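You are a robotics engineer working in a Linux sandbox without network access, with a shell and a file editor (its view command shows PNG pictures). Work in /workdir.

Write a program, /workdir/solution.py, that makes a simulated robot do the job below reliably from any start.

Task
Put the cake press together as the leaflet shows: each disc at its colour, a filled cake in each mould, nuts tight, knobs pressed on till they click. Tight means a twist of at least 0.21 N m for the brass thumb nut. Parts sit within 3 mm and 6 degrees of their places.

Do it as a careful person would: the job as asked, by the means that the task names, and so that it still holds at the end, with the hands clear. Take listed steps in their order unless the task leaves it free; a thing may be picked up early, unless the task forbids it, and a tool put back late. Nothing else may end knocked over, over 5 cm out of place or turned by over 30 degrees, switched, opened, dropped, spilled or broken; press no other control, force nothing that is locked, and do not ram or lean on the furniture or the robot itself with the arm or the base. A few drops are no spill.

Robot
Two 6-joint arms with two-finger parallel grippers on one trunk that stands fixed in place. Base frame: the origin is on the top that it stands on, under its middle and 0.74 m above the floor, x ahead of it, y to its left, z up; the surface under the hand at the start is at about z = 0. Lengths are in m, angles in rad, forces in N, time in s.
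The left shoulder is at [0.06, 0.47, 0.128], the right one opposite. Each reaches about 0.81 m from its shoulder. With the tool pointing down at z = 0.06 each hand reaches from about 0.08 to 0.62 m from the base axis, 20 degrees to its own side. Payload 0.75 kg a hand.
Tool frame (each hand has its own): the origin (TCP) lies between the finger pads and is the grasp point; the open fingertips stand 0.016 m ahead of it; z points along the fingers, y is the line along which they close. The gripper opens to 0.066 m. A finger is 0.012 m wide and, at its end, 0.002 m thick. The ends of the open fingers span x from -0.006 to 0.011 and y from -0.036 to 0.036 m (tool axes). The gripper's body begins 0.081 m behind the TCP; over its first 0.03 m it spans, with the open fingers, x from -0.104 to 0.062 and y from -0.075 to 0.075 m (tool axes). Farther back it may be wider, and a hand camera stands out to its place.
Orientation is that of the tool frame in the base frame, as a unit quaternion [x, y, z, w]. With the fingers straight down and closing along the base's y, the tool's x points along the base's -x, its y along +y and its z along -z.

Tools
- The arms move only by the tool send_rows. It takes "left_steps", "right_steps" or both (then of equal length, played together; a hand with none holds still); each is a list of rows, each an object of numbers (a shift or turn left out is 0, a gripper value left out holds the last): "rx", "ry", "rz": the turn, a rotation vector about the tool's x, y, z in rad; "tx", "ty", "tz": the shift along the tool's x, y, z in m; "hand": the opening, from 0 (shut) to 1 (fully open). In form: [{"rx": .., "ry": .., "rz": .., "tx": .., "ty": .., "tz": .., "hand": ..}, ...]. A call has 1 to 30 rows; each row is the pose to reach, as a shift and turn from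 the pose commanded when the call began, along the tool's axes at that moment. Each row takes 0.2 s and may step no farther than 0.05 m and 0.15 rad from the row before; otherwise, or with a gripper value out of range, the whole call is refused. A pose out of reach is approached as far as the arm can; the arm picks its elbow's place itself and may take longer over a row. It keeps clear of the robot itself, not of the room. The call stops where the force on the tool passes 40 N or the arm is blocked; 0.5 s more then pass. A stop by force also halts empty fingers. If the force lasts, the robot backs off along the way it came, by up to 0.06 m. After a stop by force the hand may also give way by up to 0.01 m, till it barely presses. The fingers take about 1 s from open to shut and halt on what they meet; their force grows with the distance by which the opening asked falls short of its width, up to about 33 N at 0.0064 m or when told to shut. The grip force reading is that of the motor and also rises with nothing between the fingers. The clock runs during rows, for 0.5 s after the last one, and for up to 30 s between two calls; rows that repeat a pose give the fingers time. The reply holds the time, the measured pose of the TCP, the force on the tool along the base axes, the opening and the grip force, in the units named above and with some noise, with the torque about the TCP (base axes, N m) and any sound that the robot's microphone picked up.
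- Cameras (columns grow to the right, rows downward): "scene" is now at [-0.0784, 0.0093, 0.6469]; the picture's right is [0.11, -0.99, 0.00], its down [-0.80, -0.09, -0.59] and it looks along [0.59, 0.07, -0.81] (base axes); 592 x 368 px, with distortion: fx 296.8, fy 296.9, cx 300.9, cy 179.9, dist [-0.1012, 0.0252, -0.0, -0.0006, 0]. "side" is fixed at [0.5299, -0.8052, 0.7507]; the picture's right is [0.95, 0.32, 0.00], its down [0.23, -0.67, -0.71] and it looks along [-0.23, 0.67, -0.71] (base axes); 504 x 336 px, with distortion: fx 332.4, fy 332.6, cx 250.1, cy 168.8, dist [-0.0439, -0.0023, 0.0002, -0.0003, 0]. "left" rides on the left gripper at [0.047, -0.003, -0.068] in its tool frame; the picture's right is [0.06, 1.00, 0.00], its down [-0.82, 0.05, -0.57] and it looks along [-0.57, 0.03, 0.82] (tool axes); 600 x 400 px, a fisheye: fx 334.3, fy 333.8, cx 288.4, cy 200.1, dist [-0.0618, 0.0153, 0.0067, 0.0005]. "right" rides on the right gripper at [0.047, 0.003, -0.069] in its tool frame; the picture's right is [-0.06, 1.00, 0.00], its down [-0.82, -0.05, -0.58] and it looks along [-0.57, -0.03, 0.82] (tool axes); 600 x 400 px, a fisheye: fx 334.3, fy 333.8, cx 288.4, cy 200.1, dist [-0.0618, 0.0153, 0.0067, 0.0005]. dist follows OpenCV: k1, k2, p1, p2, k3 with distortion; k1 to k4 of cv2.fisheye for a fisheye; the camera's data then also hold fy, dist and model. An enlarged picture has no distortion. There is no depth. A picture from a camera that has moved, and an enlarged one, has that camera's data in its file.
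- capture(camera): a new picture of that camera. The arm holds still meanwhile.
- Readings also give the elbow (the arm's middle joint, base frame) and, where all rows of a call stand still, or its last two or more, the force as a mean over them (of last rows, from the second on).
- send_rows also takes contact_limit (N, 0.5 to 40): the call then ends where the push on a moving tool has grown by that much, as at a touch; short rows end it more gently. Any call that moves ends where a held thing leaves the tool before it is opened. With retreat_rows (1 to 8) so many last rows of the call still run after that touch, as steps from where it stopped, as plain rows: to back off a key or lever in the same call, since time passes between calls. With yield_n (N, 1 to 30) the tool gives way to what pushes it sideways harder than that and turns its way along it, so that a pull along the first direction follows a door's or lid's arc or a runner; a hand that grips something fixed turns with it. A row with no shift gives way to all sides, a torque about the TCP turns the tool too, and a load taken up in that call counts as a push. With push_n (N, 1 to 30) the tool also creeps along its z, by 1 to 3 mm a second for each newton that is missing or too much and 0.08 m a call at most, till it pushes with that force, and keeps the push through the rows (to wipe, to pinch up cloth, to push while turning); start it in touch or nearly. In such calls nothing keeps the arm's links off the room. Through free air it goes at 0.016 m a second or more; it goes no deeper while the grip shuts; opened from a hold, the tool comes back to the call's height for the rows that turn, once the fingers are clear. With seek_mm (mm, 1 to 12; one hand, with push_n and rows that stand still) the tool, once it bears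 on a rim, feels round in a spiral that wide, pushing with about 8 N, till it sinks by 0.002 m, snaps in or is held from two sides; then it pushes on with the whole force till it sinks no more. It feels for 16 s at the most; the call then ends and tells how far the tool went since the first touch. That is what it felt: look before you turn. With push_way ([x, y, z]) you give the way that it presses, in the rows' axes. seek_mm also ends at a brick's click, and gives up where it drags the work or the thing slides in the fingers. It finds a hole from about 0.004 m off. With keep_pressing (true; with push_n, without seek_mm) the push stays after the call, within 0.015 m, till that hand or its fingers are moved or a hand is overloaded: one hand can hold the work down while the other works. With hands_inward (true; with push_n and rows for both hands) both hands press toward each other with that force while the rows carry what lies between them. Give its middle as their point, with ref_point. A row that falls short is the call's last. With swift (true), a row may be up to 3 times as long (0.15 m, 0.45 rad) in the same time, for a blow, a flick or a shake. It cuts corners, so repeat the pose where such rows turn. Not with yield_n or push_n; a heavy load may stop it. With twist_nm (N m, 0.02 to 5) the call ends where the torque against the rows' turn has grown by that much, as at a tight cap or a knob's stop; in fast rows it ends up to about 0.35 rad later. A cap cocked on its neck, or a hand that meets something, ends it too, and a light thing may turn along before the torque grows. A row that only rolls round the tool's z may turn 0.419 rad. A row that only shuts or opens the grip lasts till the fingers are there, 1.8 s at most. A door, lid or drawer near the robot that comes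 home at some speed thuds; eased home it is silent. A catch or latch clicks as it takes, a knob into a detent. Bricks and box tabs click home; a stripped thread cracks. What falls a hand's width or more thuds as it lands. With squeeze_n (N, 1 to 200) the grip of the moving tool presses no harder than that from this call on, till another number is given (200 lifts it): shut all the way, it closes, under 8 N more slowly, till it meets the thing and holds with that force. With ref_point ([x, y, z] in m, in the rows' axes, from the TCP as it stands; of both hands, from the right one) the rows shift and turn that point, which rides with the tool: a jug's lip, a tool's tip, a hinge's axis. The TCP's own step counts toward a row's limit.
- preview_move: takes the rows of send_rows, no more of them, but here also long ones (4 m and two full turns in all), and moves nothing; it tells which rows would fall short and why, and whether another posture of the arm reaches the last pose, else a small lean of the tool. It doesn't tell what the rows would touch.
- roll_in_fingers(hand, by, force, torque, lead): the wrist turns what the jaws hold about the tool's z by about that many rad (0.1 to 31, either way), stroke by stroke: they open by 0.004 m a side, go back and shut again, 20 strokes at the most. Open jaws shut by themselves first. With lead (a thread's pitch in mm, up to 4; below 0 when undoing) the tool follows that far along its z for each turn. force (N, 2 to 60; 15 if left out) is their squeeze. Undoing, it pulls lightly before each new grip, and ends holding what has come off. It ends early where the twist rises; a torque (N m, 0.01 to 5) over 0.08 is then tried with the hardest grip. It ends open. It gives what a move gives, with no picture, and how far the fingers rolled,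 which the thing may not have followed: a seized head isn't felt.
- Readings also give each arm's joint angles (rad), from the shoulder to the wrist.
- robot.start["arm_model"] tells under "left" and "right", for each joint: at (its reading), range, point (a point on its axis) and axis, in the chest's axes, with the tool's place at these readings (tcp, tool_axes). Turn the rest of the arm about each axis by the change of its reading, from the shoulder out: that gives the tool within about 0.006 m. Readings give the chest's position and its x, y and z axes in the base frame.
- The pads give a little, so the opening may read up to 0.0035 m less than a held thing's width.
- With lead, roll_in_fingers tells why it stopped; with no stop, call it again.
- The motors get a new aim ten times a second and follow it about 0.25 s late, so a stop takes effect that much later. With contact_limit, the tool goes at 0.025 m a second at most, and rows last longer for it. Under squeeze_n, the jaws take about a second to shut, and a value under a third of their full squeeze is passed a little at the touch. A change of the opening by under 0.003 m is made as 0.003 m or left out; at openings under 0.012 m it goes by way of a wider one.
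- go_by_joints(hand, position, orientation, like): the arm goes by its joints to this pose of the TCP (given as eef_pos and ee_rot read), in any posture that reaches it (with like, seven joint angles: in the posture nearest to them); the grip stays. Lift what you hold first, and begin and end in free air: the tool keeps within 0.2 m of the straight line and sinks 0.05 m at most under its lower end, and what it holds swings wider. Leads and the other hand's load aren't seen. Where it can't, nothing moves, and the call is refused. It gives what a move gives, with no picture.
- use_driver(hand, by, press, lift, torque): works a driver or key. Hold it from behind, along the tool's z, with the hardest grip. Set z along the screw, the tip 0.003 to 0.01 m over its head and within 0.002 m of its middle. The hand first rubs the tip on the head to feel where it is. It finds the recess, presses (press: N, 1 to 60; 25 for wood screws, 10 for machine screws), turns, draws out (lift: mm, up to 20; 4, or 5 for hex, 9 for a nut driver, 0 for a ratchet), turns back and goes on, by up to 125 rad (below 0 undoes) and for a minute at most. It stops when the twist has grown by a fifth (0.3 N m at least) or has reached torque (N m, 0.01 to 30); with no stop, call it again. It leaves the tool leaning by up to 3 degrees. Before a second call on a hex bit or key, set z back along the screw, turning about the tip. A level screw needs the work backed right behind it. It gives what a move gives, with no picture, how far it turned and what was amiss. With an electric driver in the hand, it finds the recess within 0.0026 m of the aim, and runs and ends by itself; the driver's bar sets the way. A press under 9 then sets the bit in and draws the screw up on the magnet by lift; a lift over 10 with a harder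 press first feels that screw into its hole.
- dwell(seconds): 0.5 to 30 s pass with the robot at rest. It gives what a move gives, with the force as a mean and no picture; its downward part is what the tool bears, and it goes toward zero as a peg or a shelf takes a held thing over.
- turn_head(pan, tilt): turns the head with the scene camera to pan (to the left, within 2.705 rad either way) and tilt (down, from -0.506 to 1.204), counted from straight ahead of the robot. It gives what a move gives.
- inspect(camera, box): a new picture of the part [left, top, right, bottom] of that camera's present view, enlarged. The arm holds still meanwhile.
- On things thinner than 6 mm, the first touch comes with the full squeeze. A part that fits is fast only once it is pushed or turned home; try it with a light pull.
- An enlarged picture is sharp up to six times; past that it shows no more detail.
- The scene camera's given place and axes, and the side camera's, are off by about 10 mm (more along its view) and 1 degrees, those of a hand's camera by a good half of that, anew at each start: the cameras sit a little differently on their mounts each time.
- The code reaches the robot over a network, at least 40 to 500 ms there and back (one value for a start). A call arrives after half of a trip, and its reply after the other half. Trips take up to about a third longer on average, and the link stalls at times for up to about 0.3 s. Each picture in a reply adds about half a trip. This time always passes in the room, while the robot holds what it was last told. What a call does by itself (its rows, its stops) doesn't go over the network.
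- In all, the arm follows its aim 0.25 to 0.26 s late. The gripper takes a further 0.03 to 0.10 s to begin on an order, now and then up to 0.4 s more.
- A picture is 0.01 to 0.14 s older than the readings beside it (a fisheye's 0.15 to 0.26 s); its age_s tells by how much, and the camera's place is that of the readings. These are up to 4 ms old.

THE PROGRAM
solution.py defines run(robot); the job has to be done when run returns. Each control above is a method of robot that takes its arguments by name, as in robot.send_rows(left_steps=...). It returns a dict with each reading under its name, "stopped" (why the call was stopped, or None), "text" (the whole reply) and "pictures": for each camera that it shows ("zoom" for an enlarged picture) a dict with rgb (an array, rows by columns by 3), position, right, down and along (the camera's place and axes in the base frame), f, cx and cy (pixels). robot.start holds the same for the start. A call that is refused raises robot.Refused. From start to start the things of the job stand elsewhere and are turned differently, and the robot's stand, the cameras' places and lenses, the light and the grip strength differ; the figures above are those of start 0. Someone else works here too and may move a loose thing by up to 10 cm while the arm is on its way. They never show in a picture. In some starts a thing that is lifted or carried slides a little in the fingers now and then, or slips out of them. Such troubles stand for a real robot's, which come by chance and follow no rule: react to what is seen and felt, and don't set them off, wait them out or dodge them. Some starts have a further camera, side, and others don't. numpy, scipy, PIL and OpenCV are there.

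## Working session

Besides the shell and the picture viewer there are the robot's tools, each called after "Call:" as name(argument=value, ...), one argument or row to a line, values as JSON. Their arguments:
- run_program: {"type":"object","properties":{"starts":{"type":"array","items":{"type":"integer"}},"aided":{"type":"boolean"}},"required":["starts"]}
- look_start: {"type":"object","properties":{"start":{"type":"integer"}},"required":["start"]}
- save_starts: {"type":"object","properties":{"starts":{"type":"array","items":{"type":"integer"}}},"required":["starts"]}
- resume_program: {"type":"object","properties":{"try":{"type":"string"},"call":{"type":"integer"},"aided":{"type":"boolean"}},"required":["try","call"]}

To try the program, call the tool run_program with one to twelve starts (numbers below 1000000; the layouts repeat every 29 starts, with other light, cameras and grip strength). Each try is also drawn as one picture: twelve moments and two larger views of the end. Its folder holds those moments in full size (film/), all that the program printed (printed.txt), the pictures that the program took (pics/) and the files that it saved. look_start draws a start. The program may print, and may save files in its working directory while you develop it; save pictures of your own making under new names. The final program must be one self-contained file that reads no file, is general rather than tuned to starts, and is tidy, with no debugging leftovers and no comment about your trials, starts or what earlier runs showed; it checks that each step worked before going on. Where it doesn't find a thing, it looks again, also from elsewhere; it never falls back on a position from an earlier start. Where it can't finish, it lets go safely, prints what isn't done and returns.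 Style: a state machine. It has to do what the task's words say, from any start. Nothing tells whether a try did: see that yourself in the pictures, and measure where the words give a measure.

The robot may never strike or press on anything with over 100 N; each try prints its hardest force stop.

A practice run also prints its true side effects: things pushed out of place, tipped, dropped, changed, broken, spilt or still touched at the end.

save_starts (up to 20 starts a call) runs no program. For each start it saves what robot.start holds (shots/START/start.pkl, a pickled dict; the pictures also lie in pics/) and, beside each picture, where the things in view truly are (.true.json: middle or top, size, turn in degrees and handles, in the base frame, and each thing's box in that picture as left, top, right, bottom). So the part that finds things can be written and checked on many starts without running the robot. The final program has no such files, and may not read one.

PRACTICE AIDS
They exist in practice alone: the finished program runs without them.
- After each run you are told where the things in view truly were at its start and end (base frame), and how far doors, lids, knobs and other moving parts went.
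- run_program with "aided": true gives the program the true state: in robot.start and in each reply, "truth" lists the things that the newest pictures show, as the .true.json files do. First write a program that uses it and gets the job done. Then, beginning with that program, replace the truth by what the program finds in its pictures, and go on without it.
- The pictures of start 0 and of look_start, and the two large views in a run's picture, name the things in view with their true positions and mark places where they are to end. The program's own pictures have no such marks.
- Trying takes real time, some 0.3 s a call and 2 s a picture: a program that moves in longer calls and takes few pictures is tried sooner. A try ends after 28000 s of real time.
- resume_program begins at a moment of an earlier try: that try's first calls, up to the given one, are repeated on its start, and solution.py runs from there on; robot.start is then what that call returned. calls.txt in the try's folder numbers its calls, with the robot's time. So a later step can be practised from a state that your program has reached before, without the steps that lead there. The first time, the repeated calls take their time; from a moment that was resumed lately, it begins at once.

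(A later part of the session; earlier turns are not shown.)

View /workdir/view/b.png

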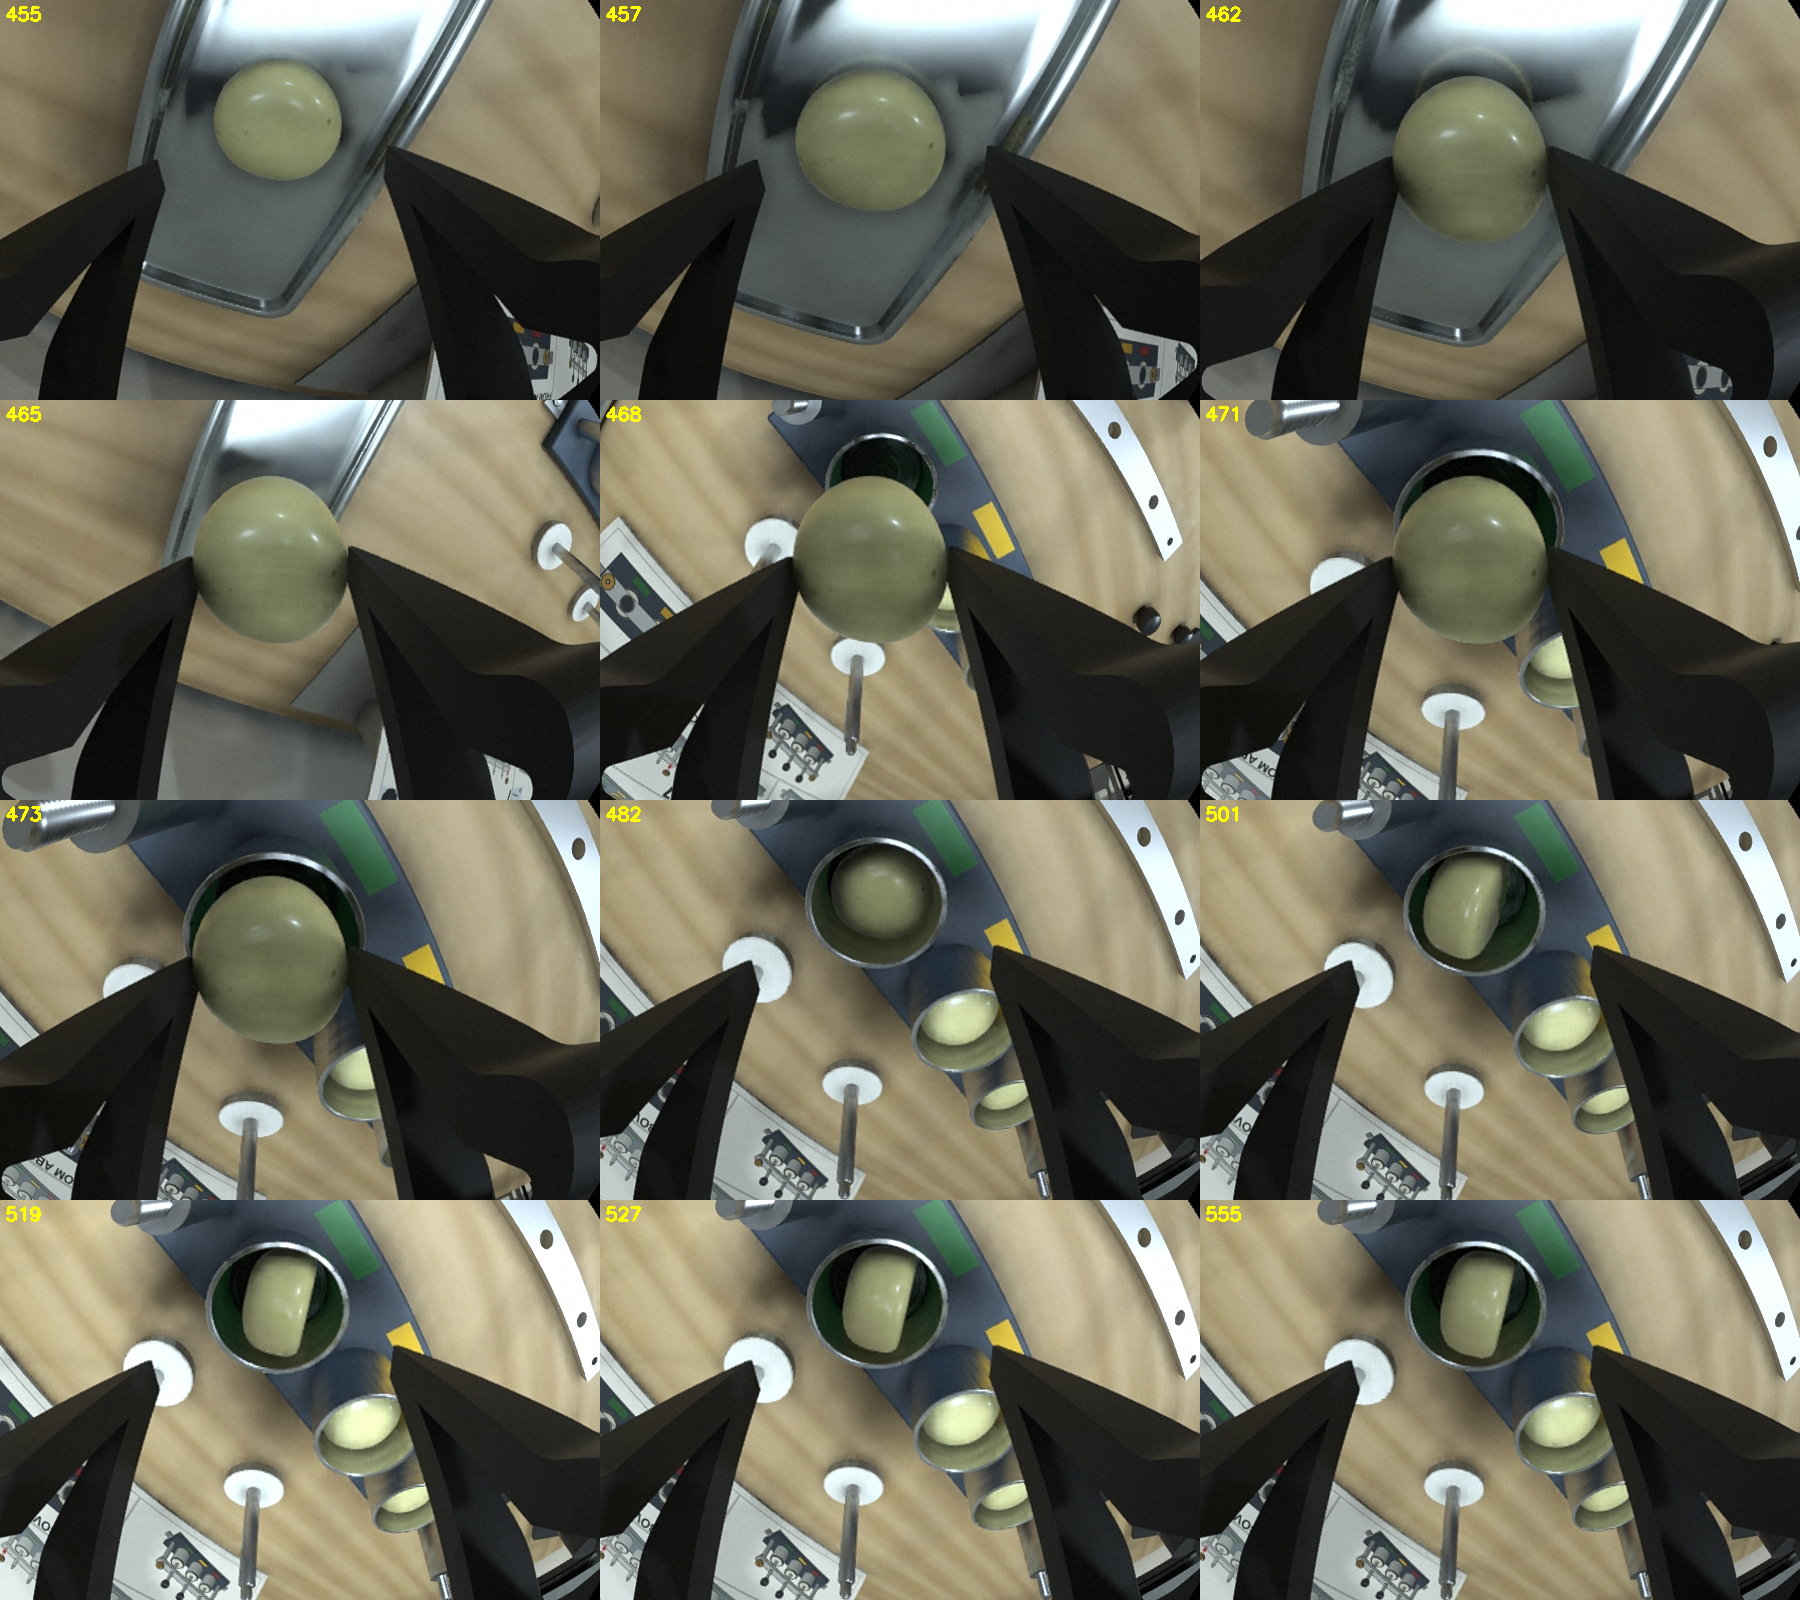

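View /workdir/view/a.png

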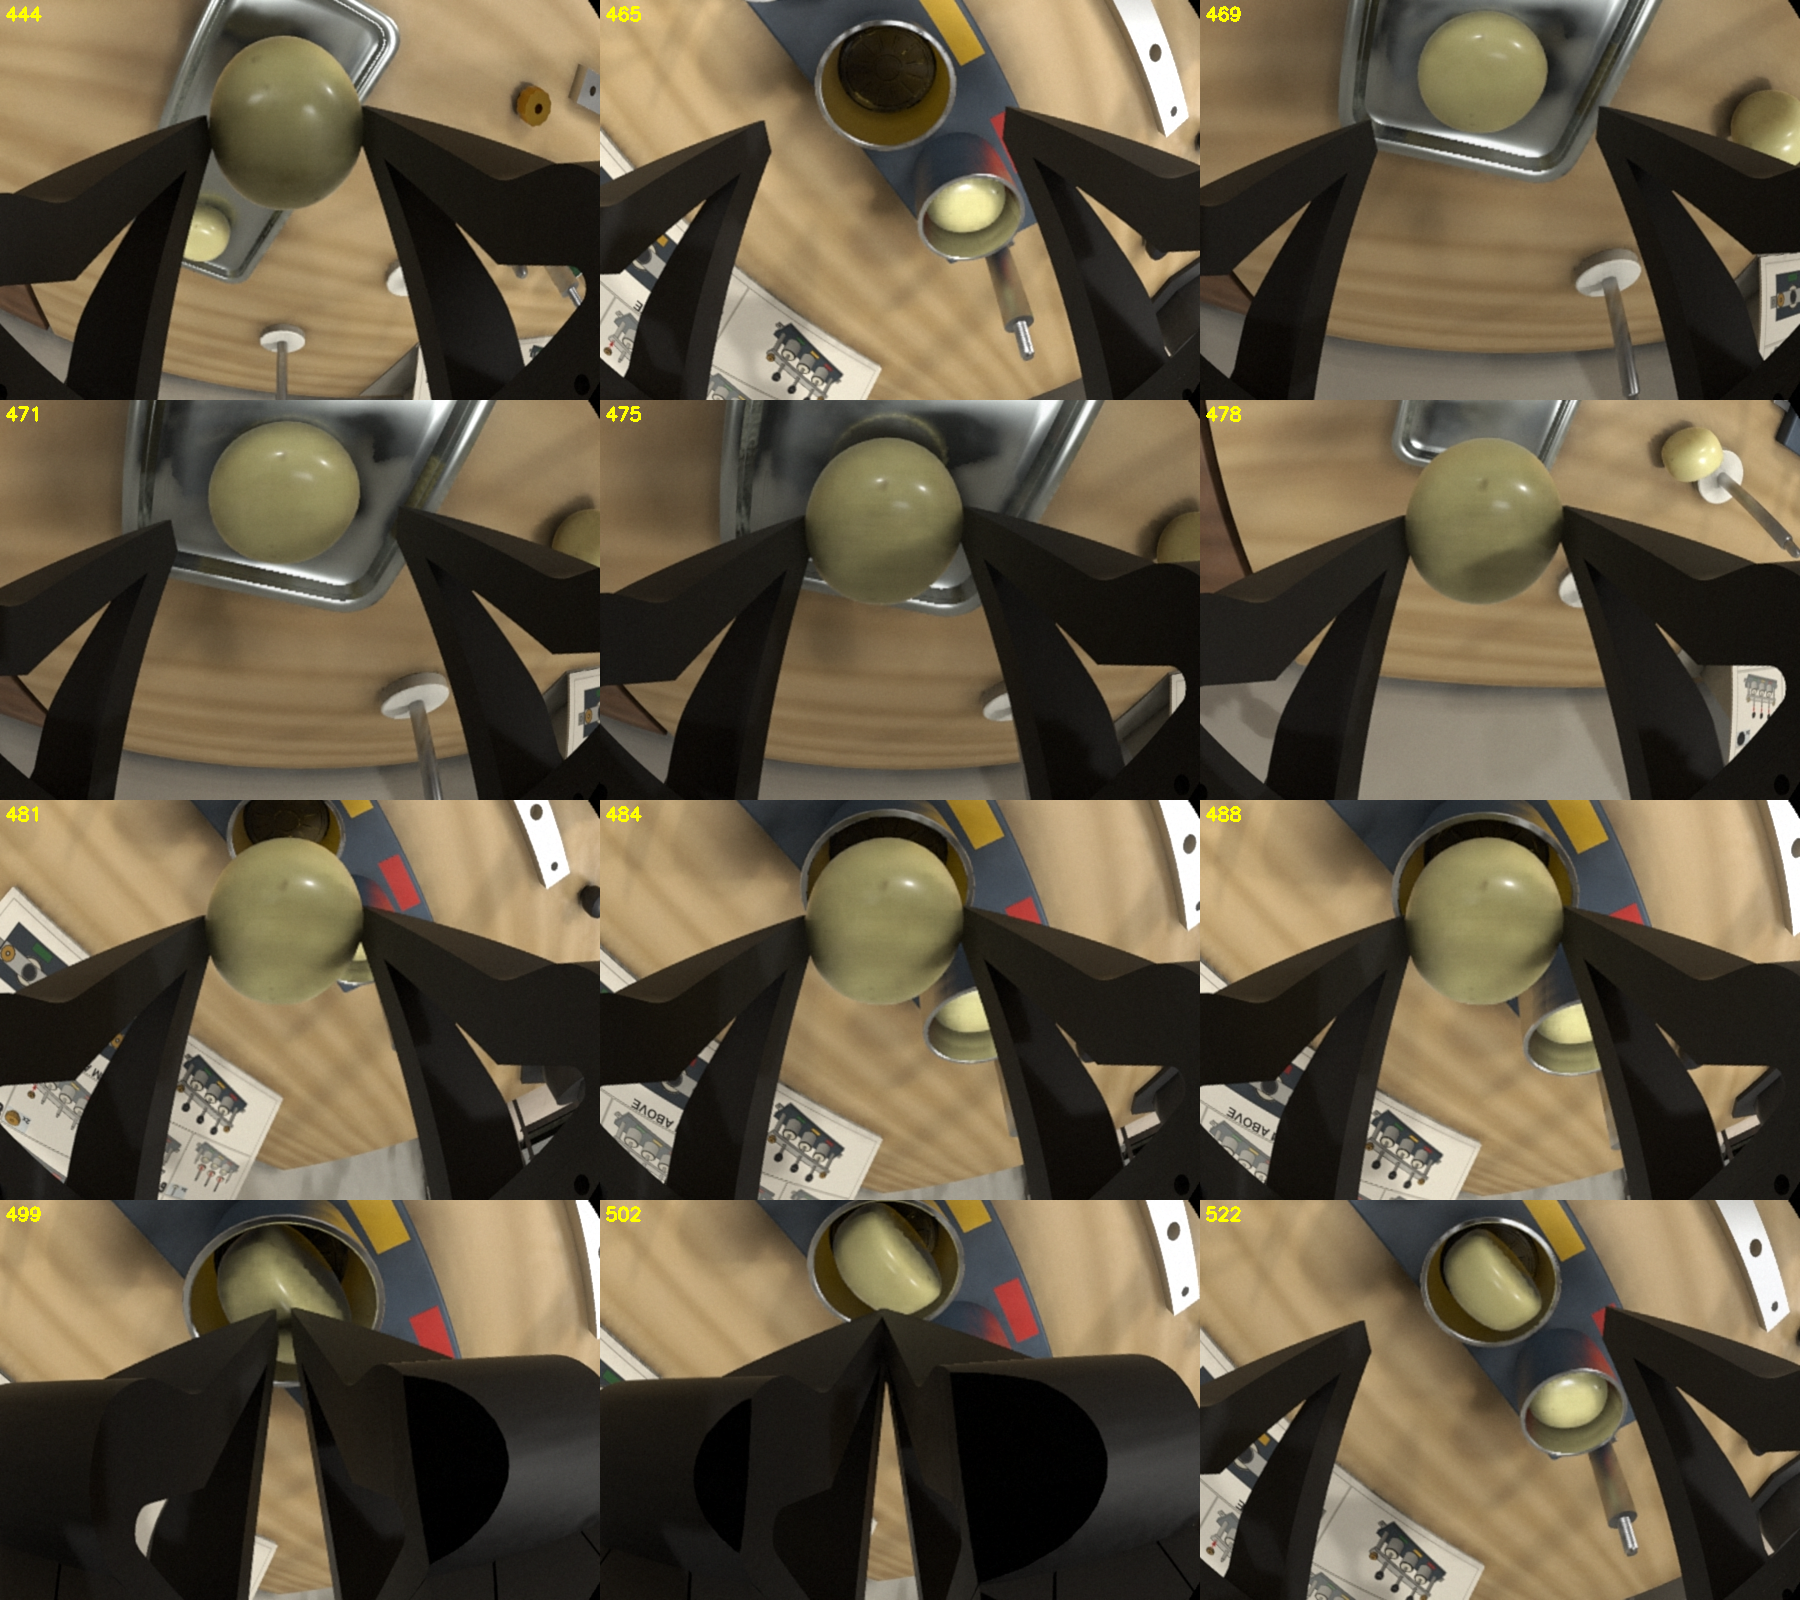

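```bash
cd /workdir; cat src/60_plan.py; sed -n 1,160p src/25_parts.py
```

```text
# ---------------------------------------------------------------------------
# Planning grasps and ways
# ---------------------------------------------------------------------------

DOWNWARD = np.diag([-1.0, 1.0, -1.0])
PAD = np.array([0.002, 0.0, 0.012])   # the middle of what the fingers grip with, in the tool's frame
TIP = 0.0158
TIP_MIDDLE = np.array([0.0033, 0.0, TIP])
AMPLE = 0.016                         # more clearance than this is no better
HOVER = 0.025
CEILING = 0.4                         # the tool climbs no higher on its ways
EASY_REACH = 0.56                     # farther out the arm no longer keeps its height well
DETOUR = 4.0                          # what setting a part down on the way costs
LEANS = np.arange(-30, 41, 10) * DEG   # of the tool against a part's axis
ALL_LEANS = np.arange(-170, 181, 10) * DEG
BRACE_PAD = np.array([0.002, 0.0, 0.005])
BRACE_LEAN = 78.5 * DEG               # the lower edges of the fingers lie flat on the bar
BRACE_HEIGHT = 0.1255                 # of the pads, with the fingers just over the bar


def finger_balls():
    """Balls on the skin of one finger, with y counted from the inner face of its tip."""
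    heights = (-60, -48, -37, -15, 15)
    sides = ((-29, -27, -20.6, -12.8, -1.7), (27, 27, 18.7, 14.4, 8.3), (6, 6, 6, 4, 1), (28, 28, 26, 16, 1.5))
    balls = []
    for z in (15, 10, 4, -3, -10, -18, -27, -37, -48, -60):
        back, front, inner, outer = (np.interp(z, heights, side) for side in sides)
        for x in np.linspace(back, front, int((front - back) / 9) + 2):
            balls += [(x, y, z, 0.8) for y in np.linspace(inner, outer, int((outer - inner) / 12) + 2)]
    return np.array(balls) * MM


FINGER_BALLS = finger_balls()
RAIL = ((-32, 31), (-75, 75), (-102, -70))
BRACKET = ((-102, -30), (-24, 24), (-140, -84))
BRACKET_END = ((-120, -90), (-24, 24), (-140, -98))
LENS = ((28, 62), (-15, 15), (-100, -65))
HAND_BALLS = np.vstack([balls_in(*RAIL, 12), balls_in(*BRACKET, 14), balls_in(*BRACKET_END, 14), balls_in(*LENS, 9),
                        np.array([(0, 0, z, 42) for z in (-130, -165, -200)]) * MM])
ARM_FOOT = Shape().cylinder(115, -128, -42)   # what the robot keeps its hand out of, from the shoulder
MAST_FOOT = Shape().cylinder(56, 0, 52)       # and from the middle of its base
GRIPPER = (Shape().box(*RAIL).box(*BRACKET).box(*BRACKET_END).box(*LENS).cylinder(42, -240, -100)
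           .box((-29, 27), (-45, 45), (-70, -37)).box((-21, 19), (-43, 43), (-37, -15))
           .box((-13, 15), (-33, 33), (-15, 0)).box((-7, 12), (-25, 25), (0, 16)))


def gripper_balls(opening):
    finger = FINGER_BALLS + (0, opening / 2, 0, 0)
    return np.vstack([finger, finger * (1, -1, 1, 1), HAND_BALLS])


def clearances(arm, postures, balls, obstacles, floor=0):
    """How far balls that ride on the tool, and the forearm, stay from the obstacles."""
    frames = arm.base @ joint_frames(postures)
    tools, elbows, wrists = frames[:, 6], frames[:, None, 2, :3, 3], frames[:, None, 4, :3, 3]
    forearms = wrists + np.linspace(0.1, 1, 8)[:, None] * (elbows - wrists)
    centres = np.hstack([balls[:, :3] @ tools[:, :3, :3].transpose(0, 2, 1) + tools[:, None, :3, 3], forearms])
    radii = np.r_[balls[:, 3], np.full(8, 0.042)]
    heights = centres[..., 2] - radii - floor
    gaps = np.where((radii > 0.005) | (heights < MM), heights, 2 * AMPLE)
    middles = centres.mean(0)
    sweeps = length(centres - middles).max(0) + radii
    for thing in obstacles:
        near = thing.distance(middles) < sweeps + 2 * AMPLE
        if near.any():
            gaps[:, near] = np.minimum(gaps[:, near], thing.distance(centres[:, near]) - radii[near])
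    return np.minimum(gaps.min(1), 2 * AMPLE)


def wrists_at(arm, tools):
    """Where the wrist is, from the shoulder, for poses of the tool."""
    return ((inverse(arm.base) @ tools) @ (0, 0, -HAND, 1))[..., :3]


def within_reach(arm, tools):
    """Which poses of the tool the arm can take."""
    wrists = wrists_at(arm, tools)
    joints, (low, high) = arm.joints_for(tools), arm.limits
    return (length(wrists) < REACH) & (length(wrists[..., :2]) > 0.1) & ((low < joints) & (joints < high)).all(-1)


@dataclass(frozen=True)
class Grip:
    """How a kind of part is held: at a lean against its axis, and maybe in a makeshift way."""

    kind: Kind
    lean: float = 0.0
    wide: bool = False      # across its widest piece
    shallow: bool = False   # with the edges of the fingers only, which keeps them off what is behind it

    @property
    def makeshift(self):
        return self.wide or self.shallow

    @property
    def width(self):
        return 2 * self.kind.ring[0] if self.wide else self.kind.width

    @cached_property
    def tool(self):
        """The tool's pose in the frame of the part."""
        kind = self.kind
        pad = np.array([{NUT: 0.0, CAKE: 0.0026}.get(kind, PAD[0]), 0, PAD[2]])
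        height = kind.middle[2] if self.wide else kind.hold + TIP - PAD[2]
        if abs(self.lean) > np.pi / 2:
            height = min(height, kind.height - (height if kind is CAKE else 0.008))
        across = upright((0.009 - pad[0]) * self.shallow, 0, height, np.pi / 2 * (kind is BAR))
        return across @ pose(rotation([0, -self.lean, 0]) @ DOWNWARD) @ pose(place=-pad)


def grips_on(part):
    grips = [Grip(part.kind, lean) for lean in (ALL_LEANS if part.fallen else LEANS)]
    if part.kind is PLUNGER:
        grips += [replace(grip, wide=True) for grip in grips[::2] if abs(grip.lean) > 60 * DEG]
    if part.kind in (NUT, KNOB):
        grips += [Grip(part.kind, lean, shallow=True) for lean in LEANS if lean < 0]
    return grips


def lean_cost(lean):
    return abs(lean) * (1 + 2 * abs(lean))


@dataclass
class Stance:
    """A pose of the tool at a part, and the poses that lead away from it into free air."""

    arm: Arm
    way: np.ndarray
    opening: float
    cost: float

    @property
    def tool(self):
        return self.way[0]

    @property
    def gate(self):
        return self.way[-1]


def upward(tool, rise):
    return [shifted(tool, z * UP) for z in (0, 0.012, 0.006 + rise / 2, rise)]


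def best_stance(arm, ways, openings, obstacles):
    """Of the ways to a part, the one with the most room and the least strain on the arm, or None."""
    ways = np.array(ways)
    ways = ways[within_reach(arm, ways).all(1) & (ways[:, 0, 2, 2] < 0)]
    if not len(ways):
        return None
    postures = arm.joints_for(ways)
    stretch = np.maximum(length(wrists_at(arm, ways)).mean(1) - EASY_REACH, 0) / 0.015
    slant = np.arccos(np.minimum(-ways[:, 0, 2, 2], 1))
    strain = 0.25 * np.abs(postures[:, 0, 5]) + 0.5 * np.abs(postures[:, 0, 3]) + stretch ** 2 + 2.5 * lean_cost(slant)
    body = [Thing(ARM_FOOT, arm.base), Thing(MAST_FOOT, arm.base @ inverse(arm.shoulder))]
    best = None
    for narrowing, opening in enumerate(np.minimum(openings, FULL_OPENING)):
        if best is None or best.cost > 2 * narrowing:
            joints, balls = postures.reshape(-1, 6), gripper_balls(opening)
            room = np.minimum(clearances(arm, joints - arm.geometry.zeros, balls, body, -1),
                              clearances(arm, joints, balls, obstacles)).reshape(len(ways), -1)
            costs = strain + 2 * narrowing + 12 * np.maximum(1 - room[:, 1:].min(1) / AMPLE, 0) ** 2
            costs[room.min(1) < 0.001] = np.inf
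            if costs.min() < (best.cost if best else np.inf):
                best = Stance(arm, ways[costs.argmin()], opening, costs.min())
    return best


def headings(kind):
    """The turns about a part's axis that leave it looking the same."""
    return [upright(0, 0, 0, angle * DEG) for angle in range(0, 360, 180 if kind is BAR else 10)]


def pick_stance(arm, part, grip, obstacles):
    kind = part.kind
    rise = max(kind.height - kind.hold, part.fallen * kind.width / 2) + HOVER
    ways = [upward(part.frame @ heading @ grip.tool, rise) for heading in headings(kind)]
    return best_stance(arm, ways, grip.width + np.array([0.014, 0.007]), obstacles)


def place_stance(arm, grip, goal, final, obstacles):
    """The stance that puts a part at the goal, as the arm holds it or else as that grip would."""
    kind, tool = grip.kind, inverse(arm.held.frame) if arm.held else grip.tool
    goal = shifted(goal, final * kind.fall * UP)
    rise = kind.entry + 0.012 - goal[2, 3] if final else HOVER
    ways = [upward(goal @ heading @ tool, rise) for heading in headings(kind)]
    return best_stance(arm, ways, grip.width + np.array([0.012, 0.007]), obstacles)


def easiest_pick(arms, part, obstacles):
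    """The best stance of either arm at a part, or None."""
    stances = [(pick_stance(arm, part, grip, obstacles), grip.lean) for grip in grips_on(part) for arm in arms]
    return min(stances, key=lambda pair: pair[0].cost + 10 * lean_cost(pair[1]) if pair[0] else np.inf)[0]


def brace_stance(arm, bench, index):
    """How the arm holds a plunger's rod from the front, with its fingertips just over the bar."""
    turn = rotation([0, -BRACE_LEAN, 0]) @ DOWNWARD
    way = [pose(turn, shift - turn @ BRACE_PAD) for shift in ((0, 0, 0), (-0.012, 0, 0.012), (-0.03, 0, 0.02))]
    obstacles = bench.all_but(bench.seated[PLUNGER, index], bench.seated[BAR, 0])
    rods = [bench.plate.frame @ upright(0, STATIONS[index] * MM, BRACE_HEIGHT, heading)
            for heading in span(25 * DEG, 5 * DEG)]
    stances = filter(None, (best_stance(arm, [rod @ way], [0.03], obstacles) for rod in rods))
    return min(stances, key=lambda stance: stance.cost + abs(stance.tool[1, 2]), default=None)


@dataclass
class Transfer:
    """One trip of a part in one hand: to its seat (final), or to a free spot for a new grip."""

    part: Thing
    grip: Grip
    pick: Stance
    goal: np.ndarray
    final: bool
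    cost: float
    brace: Stance = None


def with_brace(things, brace):
    return things + [Thing(GRIPPER, brace.tool)] if brace else things


def perched(part, seat):
    """Whether a nut or a knob rests on its stud or rod already."""
    return part.kind.perch > 0 and part.tilt < COCKED and length(part.place - seat[:3, 3]) < part.kind.perch + 0.005


def free_spots(bench, part, arms, reach, wanted, count):
    """Places on the table with the wanted room round them, and about within that reach of the arms."""
    spots = np.array(list(itertools.product(np.arange(0.04, 0.6, 0.01), span(0.52, 0.01), [0.005])))
    room = np.min([thing.distance(spots) for thing in bench.all_but(part)], 0)
    stretch = np.max([length(spots[:, :2] - arm.shoulder[:2, 3]) for arm in arms], 0)
    costs = np.where(room > 0.042, np.maximum(stretch, reach) - 2 * np.minimum(room, wanted), np.inf)
    chosen = []
    while len(chosen) < count and costs.min() < np.inf:
        chosen.append(spots[costs.argmin()] * (1, 1, 0))
        costs[length(spots - chosen[-1]) < 0.7 * wanted] = np.inf
    return chosen


def stopovers(arms, bench, part):
    """Poses in which the part can be set down for a new grip: for the other arm, or to turn it up step by step."""
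    frames = [upright(*spot) for spot in free_spots(bench, part, arms, 0.54, 0.075, 6)]
    for arm in arms if part.fallen else ():
        for spot in free_spots(bench, part, [arm], 0.33, 0.13, 2):
            frames += part.kind.resting_poses(spot, 60, part.kind.stops)
    return [frame for frame in frames if all(
        thing.distance(part_balls(replace(part, frame=frame))[:, :3]).min() > 0.008 for thing in bench.all_but(part))]


def resting_place(arms, bench, transfer):
    """Where the part of a transfer can best be put down again: where it was taken from, or at a free spot."""
    part = transfer.part

    def cost(frame):
        stance = place_stance(transfer.pick.arm, transfer.grip, frame, False, bench.things)
        return stance.cost + DETOUR * (frame is not part.frame) if stance else np.inf

    if part.kind is BAR:
        return part.frame
    frames = [part.frame] * (part.kind is not CAKE and not bench.on_plate(part)) + stopovers(arms, bench, part)
    return min(frames, key=cost, default=part.frame)


def plan_transfer(arms, bench, parts, index, failures):
    """The first trip of the cheapest way for one of the parts to its seat, or None.

    failures counts how often each grip has gone wrong with each arm.
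    """
    kind = parts[0].kind
    seat = bench.seat_of(kind, index)
    parts = [part for part in parts if length(part.place[:2] - seat[:2, 3]) < 0.03] or parts
    braces = {arm: brace_stance(other, bench, index) for arm, other in (arms, arms[::-1]) if kind is KNOB}

    @cache
    def seating(grip, arm):
        unfit = grip.makeshift or grip.lean not in LEANS or (kind is NUT and grip.lean)
        if unfit or (kind is KNOB and not braces[arm]):
            return None
        stance = place_stance(arm, grip, seat, True, with_brace(bench.things, braces.get(arm)))
        return stance and replace(stance, cost=stance.cost + 7 * (kind is not CAKE) * lean_cost(grip.lean))

    def first_trip(part, stops):
        frames, options = [part.frame, *stops, seat], list(itertools.product(grips_on(part), arms))
        stances = []
        for frame in frames:
            if frame is seat or (frame is part.frame and perched(part, seat)):
                stances.append([seating(*option) for option in options])
            else:
                stances.append([pick_stance(arm, replace(part, frame=frame), grip, bench.all_but(part))
                                for grip, arm in options])
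            if not any(stances[0]):
                return None
        costs = np.array([[stance.cost + failures[grip, arm] ** 2 + 3 * grip.makeshift if stance else np.inf
                           for stance, (grip, arm) in zip(row, options)] for row in stances])
        trips = costs[:, None] + costs + DETOUR
        (cost, *_), (stop, *_) = dijkstra(trips.min(-1), indices=len(stops) + 1, return_predecessors=True)
        if cost == np.inf:
            return None
        choice = trips[0, stop].argmin()
        (grip, arm), final = options[choice], frames[stop] is seat
        return Transfer(part, grip, stances[0][choice], frames[stop], final, cost - DETOUR,
                        braces.get(arm) if final else None)

    def cheapest(transfers):
        return min(filter(None, transfers), key=lambda transfer: transfer.cost, default=None)

    best = cheapest(first_trip(part, []) for part in parts)
    if kind is BAR or (best and (kind is CAKE or best.cost < DETOUR + 0.5)):
        return best
    return cheapest(first_trip(part, stopovers(arms, bench, part)) for part in parts)


def climb(arm, tool, height):
    """Joint angles that raise the tool to a height, drawing it in where the reach runs out."""
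    postures = []
    for z in np.linspace(0, max(height - tool[2, 3], 0), 12):
        local = inverse(arm.base) @ shifted(tool, z * UP)
        wrist = apply(local, -HAND * UP)
        excess = length(wrist[:2]) - np.sqrt(max(REACH ** 2 - wrist[2] ** 2, 0.01))
        postures.append(joints_at(shifted(local, -max(excess, 0) * unit(wrist * (1, 1, 0)))))
    return np.array(postures)


def plan_way(arm, goal, obstacles):
    """Three legs of joint angles that take the tool up, across and down to the goal, no higher than needed."""
    start = arm.tool
    balls = gripper_balls(arm.opening)
    if arm.held:
        balls = np.vstack([balls, part_balls(arm.held)])
    ways, lowest = [], max(start[2, 3], goal[2, 3])
    for height in np.arange(lowest, max(lowest + MM, CEILING), 0.015):
        up, down = climb(arm, start, height), climb(arm, goal, height)[::-1]
        across = np.linspace(up[-1], down[0], int(np.abs(down[0] - up[-1]).max() / 0.02) + 2)
        room = clearances(arm, across, balls, obstacles)
        ends = clearances(arm, np.vstack([up, down]), balls, obstacles)
        ways.append((min(room.min(), ends.min() + AMPLE), (up, across, down)))
        if room.min() > 1.2 * AMPLE:
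            break
    room, way = max(ways, key=lambda way: way[0])
    if room < 0.006:
        raise Setback(f"no clear way for the {arm.hand} arm")
    return way


STATIONS = (82, 0, -82)
POSTS = (138, -138)
MARK_X = -43
SHOULDERS = {"left": (60, 470), "right": (60, -470)}


def plate_shape():
    shape = Shape().box((-55.9, 42.1), (-158.1, 158.1), (0, 15.8)).box((-13, 13), (-180, 180), (0, 9))
    for z in (1.4, 15.1):
        shape.rectangle((-55.3, 41.4), (-157.5, 157.5), z, spacing=3)
    for y in STATIONS:
        shape.rectangle((MARK_X - 8, MARK_X + 8.1), (y - 22, y + 22), 16.4)
        shape.cylinder(4.8, 16, 20, (0, y)).cylinder(3.15, 16, 22.3, (0, y), outlined=False)
        shape.circle(4.8, 20, (0, y)).circle(3.15, 22.3, (0, y))
    for y in POSTS:
        shape.cylinder(9, 16, 102.1, (0, y)).cylinder(3.8, 102.1, 124, (0, y))
        shape.circle(9, 16.3, (0, y)).circle(9, 102.1, (0, y)).circle(3, 125, (0, y))
    return shape


def bar_shape():
    shape = Shape().box((-16, 16), (-155, 155), (0, 12))
    for z in (0, 12):
        shape.rectangle((-16, 16), (-155, 155), z, spacing=3)
    for y in STATIONS + POSTS:
        shape.circle(7.05 if y in STATIONS else 4.7, 12, (0, y))
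    return shape


def cake_shape(widest, squash=1.0):
    """A bun with a flat base and a domed top, which is widest at that height."""
    slope = np.arange(-90, 91, 10) * DEG
    corner, half = np.where(slope < 0, 7, 12), np.where(slope < 0, widest, 26 - widest)
    shape = Shape(roughness=2).cylinder(24, 0, 26, outlined=False)
    return shape.turned(24 - corner + corner * np.cos(slope), widest + half * np.sin(slope), squash)


def knob_shape():
    shape = Shape(1.5, roughness=1.2).turned((10.3, 15.8, 15.8, 14, 8), (0, 10.8, 20, 25, 27))
    for radius, low, high in ((15.9, 10.8, 20), (14, 20, 25), (10.3, 0, 10.8)):
        shape.cylinder(radius, low, high, outlined=False)
    return shape.circle(3.5, 0).circle(10.3, 0).circle(14, 25)


def tray_shape():
    shape = Shape().box((-128, 128), (-55, 55), (0, 4))
    for side in (-1, 1):
        shape.box(sorted((side * 116, side * 128)), (-55, 55), (0, 12))
        shape.box((-128, 128), sorted((side * 44, side * 55)), (0, 12))
    return shape


def stand_shape():
    """The fixed parts of the robot: the feet of the arms and of the head's mast."""
    shape = Shape().cylinder(50, 0, 42, outlined=False).cylinder(31, 0, 107, outlined=False)
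    shape.box((-34, 34), (-34, 34), (0, 62))
    for x, y in SHOULDERS.values():
        inward = -np.sign(y)
        shape.cylinder(101, 0, 10, (x, y), outlined=False).cylinder(72, 0, 85, (x, y), outlined=False)
        shape.cylinder(60, 0, 165, (x, y), outlined=False).box((x - 200, x), (y - 55, y + 55), (0, 80))
        shape.line((x - 42, y + inward * 101.3, 0), (x + 42, y + inward * 101.3, 0))
        shape.line((x - 42, y + inward * 101.3, 0), (x - 88, y + inward * 55.3, 0))
        shape.line((x + 42, y + inward * 101.3, 0), (x + 101.3, y + inward * 42, 0))
        shape.line((x + 101.5, y - 42, 10), (x + 101.5, y + 42, 10))
    return shape


PLATE = plate_shape()
STAND = stand_shape()
MAST = Shape().box((-18, 18), (-18, 18), (0, 600))
MAST_POSE = pose(rotation([0, -18.8 * DEG, 0]), (-0.003, 0, 0.105))
TRAY = tray_shape()
TRAY_FLOOR = 0.004
LEAFLET = (Shape(6).box((0, 100), (-212, 212), (0, 300)).line((0, -212, 0), (0, 212, 0))
           .line((0, -212, 0), (0, -212, 250)).line((0, 212, 0), (0, 212, 250)))
LEAFLET_LEAN = 30.5 * DEG
WALL = Shape().box((750, 900), (-900, 900), (0, 900))
TABLE = np.array([[-0.075, -0.64], [0.74, 0.64]])
WOOD = np.array([0.75, 0.60, 0.40])
PASTRY = np.array([0.97, 0.88, 0.57])


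@dataclass(frozen=True, eq=False)
class Kind:
    """A kind of part: what it looks like, how it is held and where it goes (m)."""

    name: str
    shape: Shape
    places: tuple   # along the plate, in mm
    ring: tuple     # radius and height of its clearest circle
    width: float    # between the fingers
    hold: float     # height of the fingertips over its underside
    seat: float     # height of its underside when in place
    entry: float    # height of its underside where it meets what it fits onto
    mass: float
    fall: float = 0.0    # how far over its seat it is when the fingers near what it goes into
    perch: float = 0.0   # how far over its seat it rests till it is screwed or pressed home
    halts: tuple = ()      # heights of its underside at which it may catch on the way down
    leeway: float = 1.0    # how far off centre it may stay, if nothing else keeps it in the middle
    squeeze: float = 200   # the hardest grip that it bears, in N
    rests: tuple = ()      # how it lies after a fall: its tilt in degrees, and how high its origin is then
    stops: tuple = ()      # how it is let go on its way to upright, where that is not as it rests

    @property
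    def height(self):
        return self.shape.bounds()[1][2]

    @property
    def middle(self):
        """The middle of its widest piece."""
        return UP * (np.mean(self.shape.cylinders[0][3:5]) if self.shape.cylinders else self.height / 2)

    def resting_poses(self, spot, step, rests=()):
        """Every way, to a step in degrees, in which it can rest with its middle over a spot."""
        poses = []
        for tilt, height in ((0, 0), *(rests or self.rests)):
            for yaw in range(0, 360, step) if tilt % 180 else [0]:
                turn = rotation(yaw * DEG * UP) @ rotation([tilt * DEG, 0, 0])
                poses.append(pose(turn, spot + height * UP - turn @ self.middle * (1, 1, 0)))
        return poses


DISC = Kind("disc", Shape().cylinder(25.6, 1.2, 11.7).cylinder(23.8, 11.7, 14, outlined=False)
            .circle(5.5, 0).circle(25.6, 1.2).circle(25.6, 11.7).circle(23.8, 14),
            STATIONS, (0.0255, 0.012), width=0.0512, hold=0.004, seat=0.016, entry=0.0225, mass=0.03,
            rests=((90, 0.0256), (180, 0.014)))
MOULD = Kind("mould", Shape().cylinder(28.9, 0, 50, bore=26.55)
             .circle(28.9, 0).circle(26.55, 0).circle(28.9, 50).circle(26.55, 50),
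             STATIONS, (0.028, 0.05), width=0.0578, hold=0.032, seat=0.016, entry=0.03, mass=0.08,
             halts=(0.023,), rests=((90, 0.029),))
CAKE = Kind("cake", cake_shape(10),
            STATIONS, (0.026, 0.013), width=0.048, hold=0.0125, seat=0.03, entry=0.066, mass=0.04, fall=0.029,
            leeway=0.0016, squeeze=6, rests=((109, 0.0272), (180, 0.026)), stops=((60, 0.046), (180, 0.026)))
PLUNGER = Kind("plunger", Shape().cylinder(25.6, 0.5, 11.7).cylinder(5.95, 11.7, 101)
               .cylinder(3.85, 101, 110).cylinder(2, 110, 114, outlined=False)
               .circle(25.6, 0.5).circle(25.6, 11.7).circle(5.95, 11.7).circle(5.95, 101),
               STATIONS, (0.0256, 0.0117), width=0.0119, hold=0.06, seat=0.056, entry=0.066, mass=0.06,
               halts=(0.06,), leeway=0.0013, rests=((102, 0.0273),))
BAR = Kind("bar", bar_shape(),
           (0,), (0.007, 0.012), width=0.032, hold=0.003, seat=0.102, entry=0.17, mass=0.25,
           halts=(0.16, 0.151, 0.144))
NUT = Kind("nut", Shape(1.5).cylinder(14.3, 7.8, 18.1).cylinder(9, 0, 7.8)
           .circle(4.3, 0).circle(9, 0).circle(14.3, 7.8).circle(14.3, 18.1).circle(4.3, 18.1),
           POSTS, (0.0143, 0.018), width=0.029, hold=0.007, seat=0.114, entry=0.125, mass=0.04, perch=0.0075,
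           rests=((47, 0.0058), (90, 0.0146), (180, 0.0181)))
KNOB = Kind("knob", knob_shape(),
            STATIONS, (0.0165, 0.018), width=0.032, hold=0.01, seat=0.157, entry=0.17, mass=0.02, perch=0.002,
            leeway=0.0018, rests=((90, 0.016), (180, 0.027)))
KINDS = (DISC, MOULD, CAKE, PLUNGER, BAR, NUT, KNOB)
LOBED_NUT = (Shape(1.2).cylinder(13.6, 6, 18.1, outlined=False).cylinder(9, 0, 6).circle(4.3, 0).circle(9, 0)
             .lobes(14.1, 0.5, 12, 6).lobes(14.1, 0.5, 12, 18.1).circle(4.3, 18.1))
HELD_CAKE = cake_shape(8, 0.875)
SUNK_CAKE = cake_shape(12)   # as it looks at the bottom of a mould
MOULD_MOUTH = Shape().cylinder(60, 49, 50, bore=27, outlined=False)


@dataclass(eq=False)
class Thing:
```

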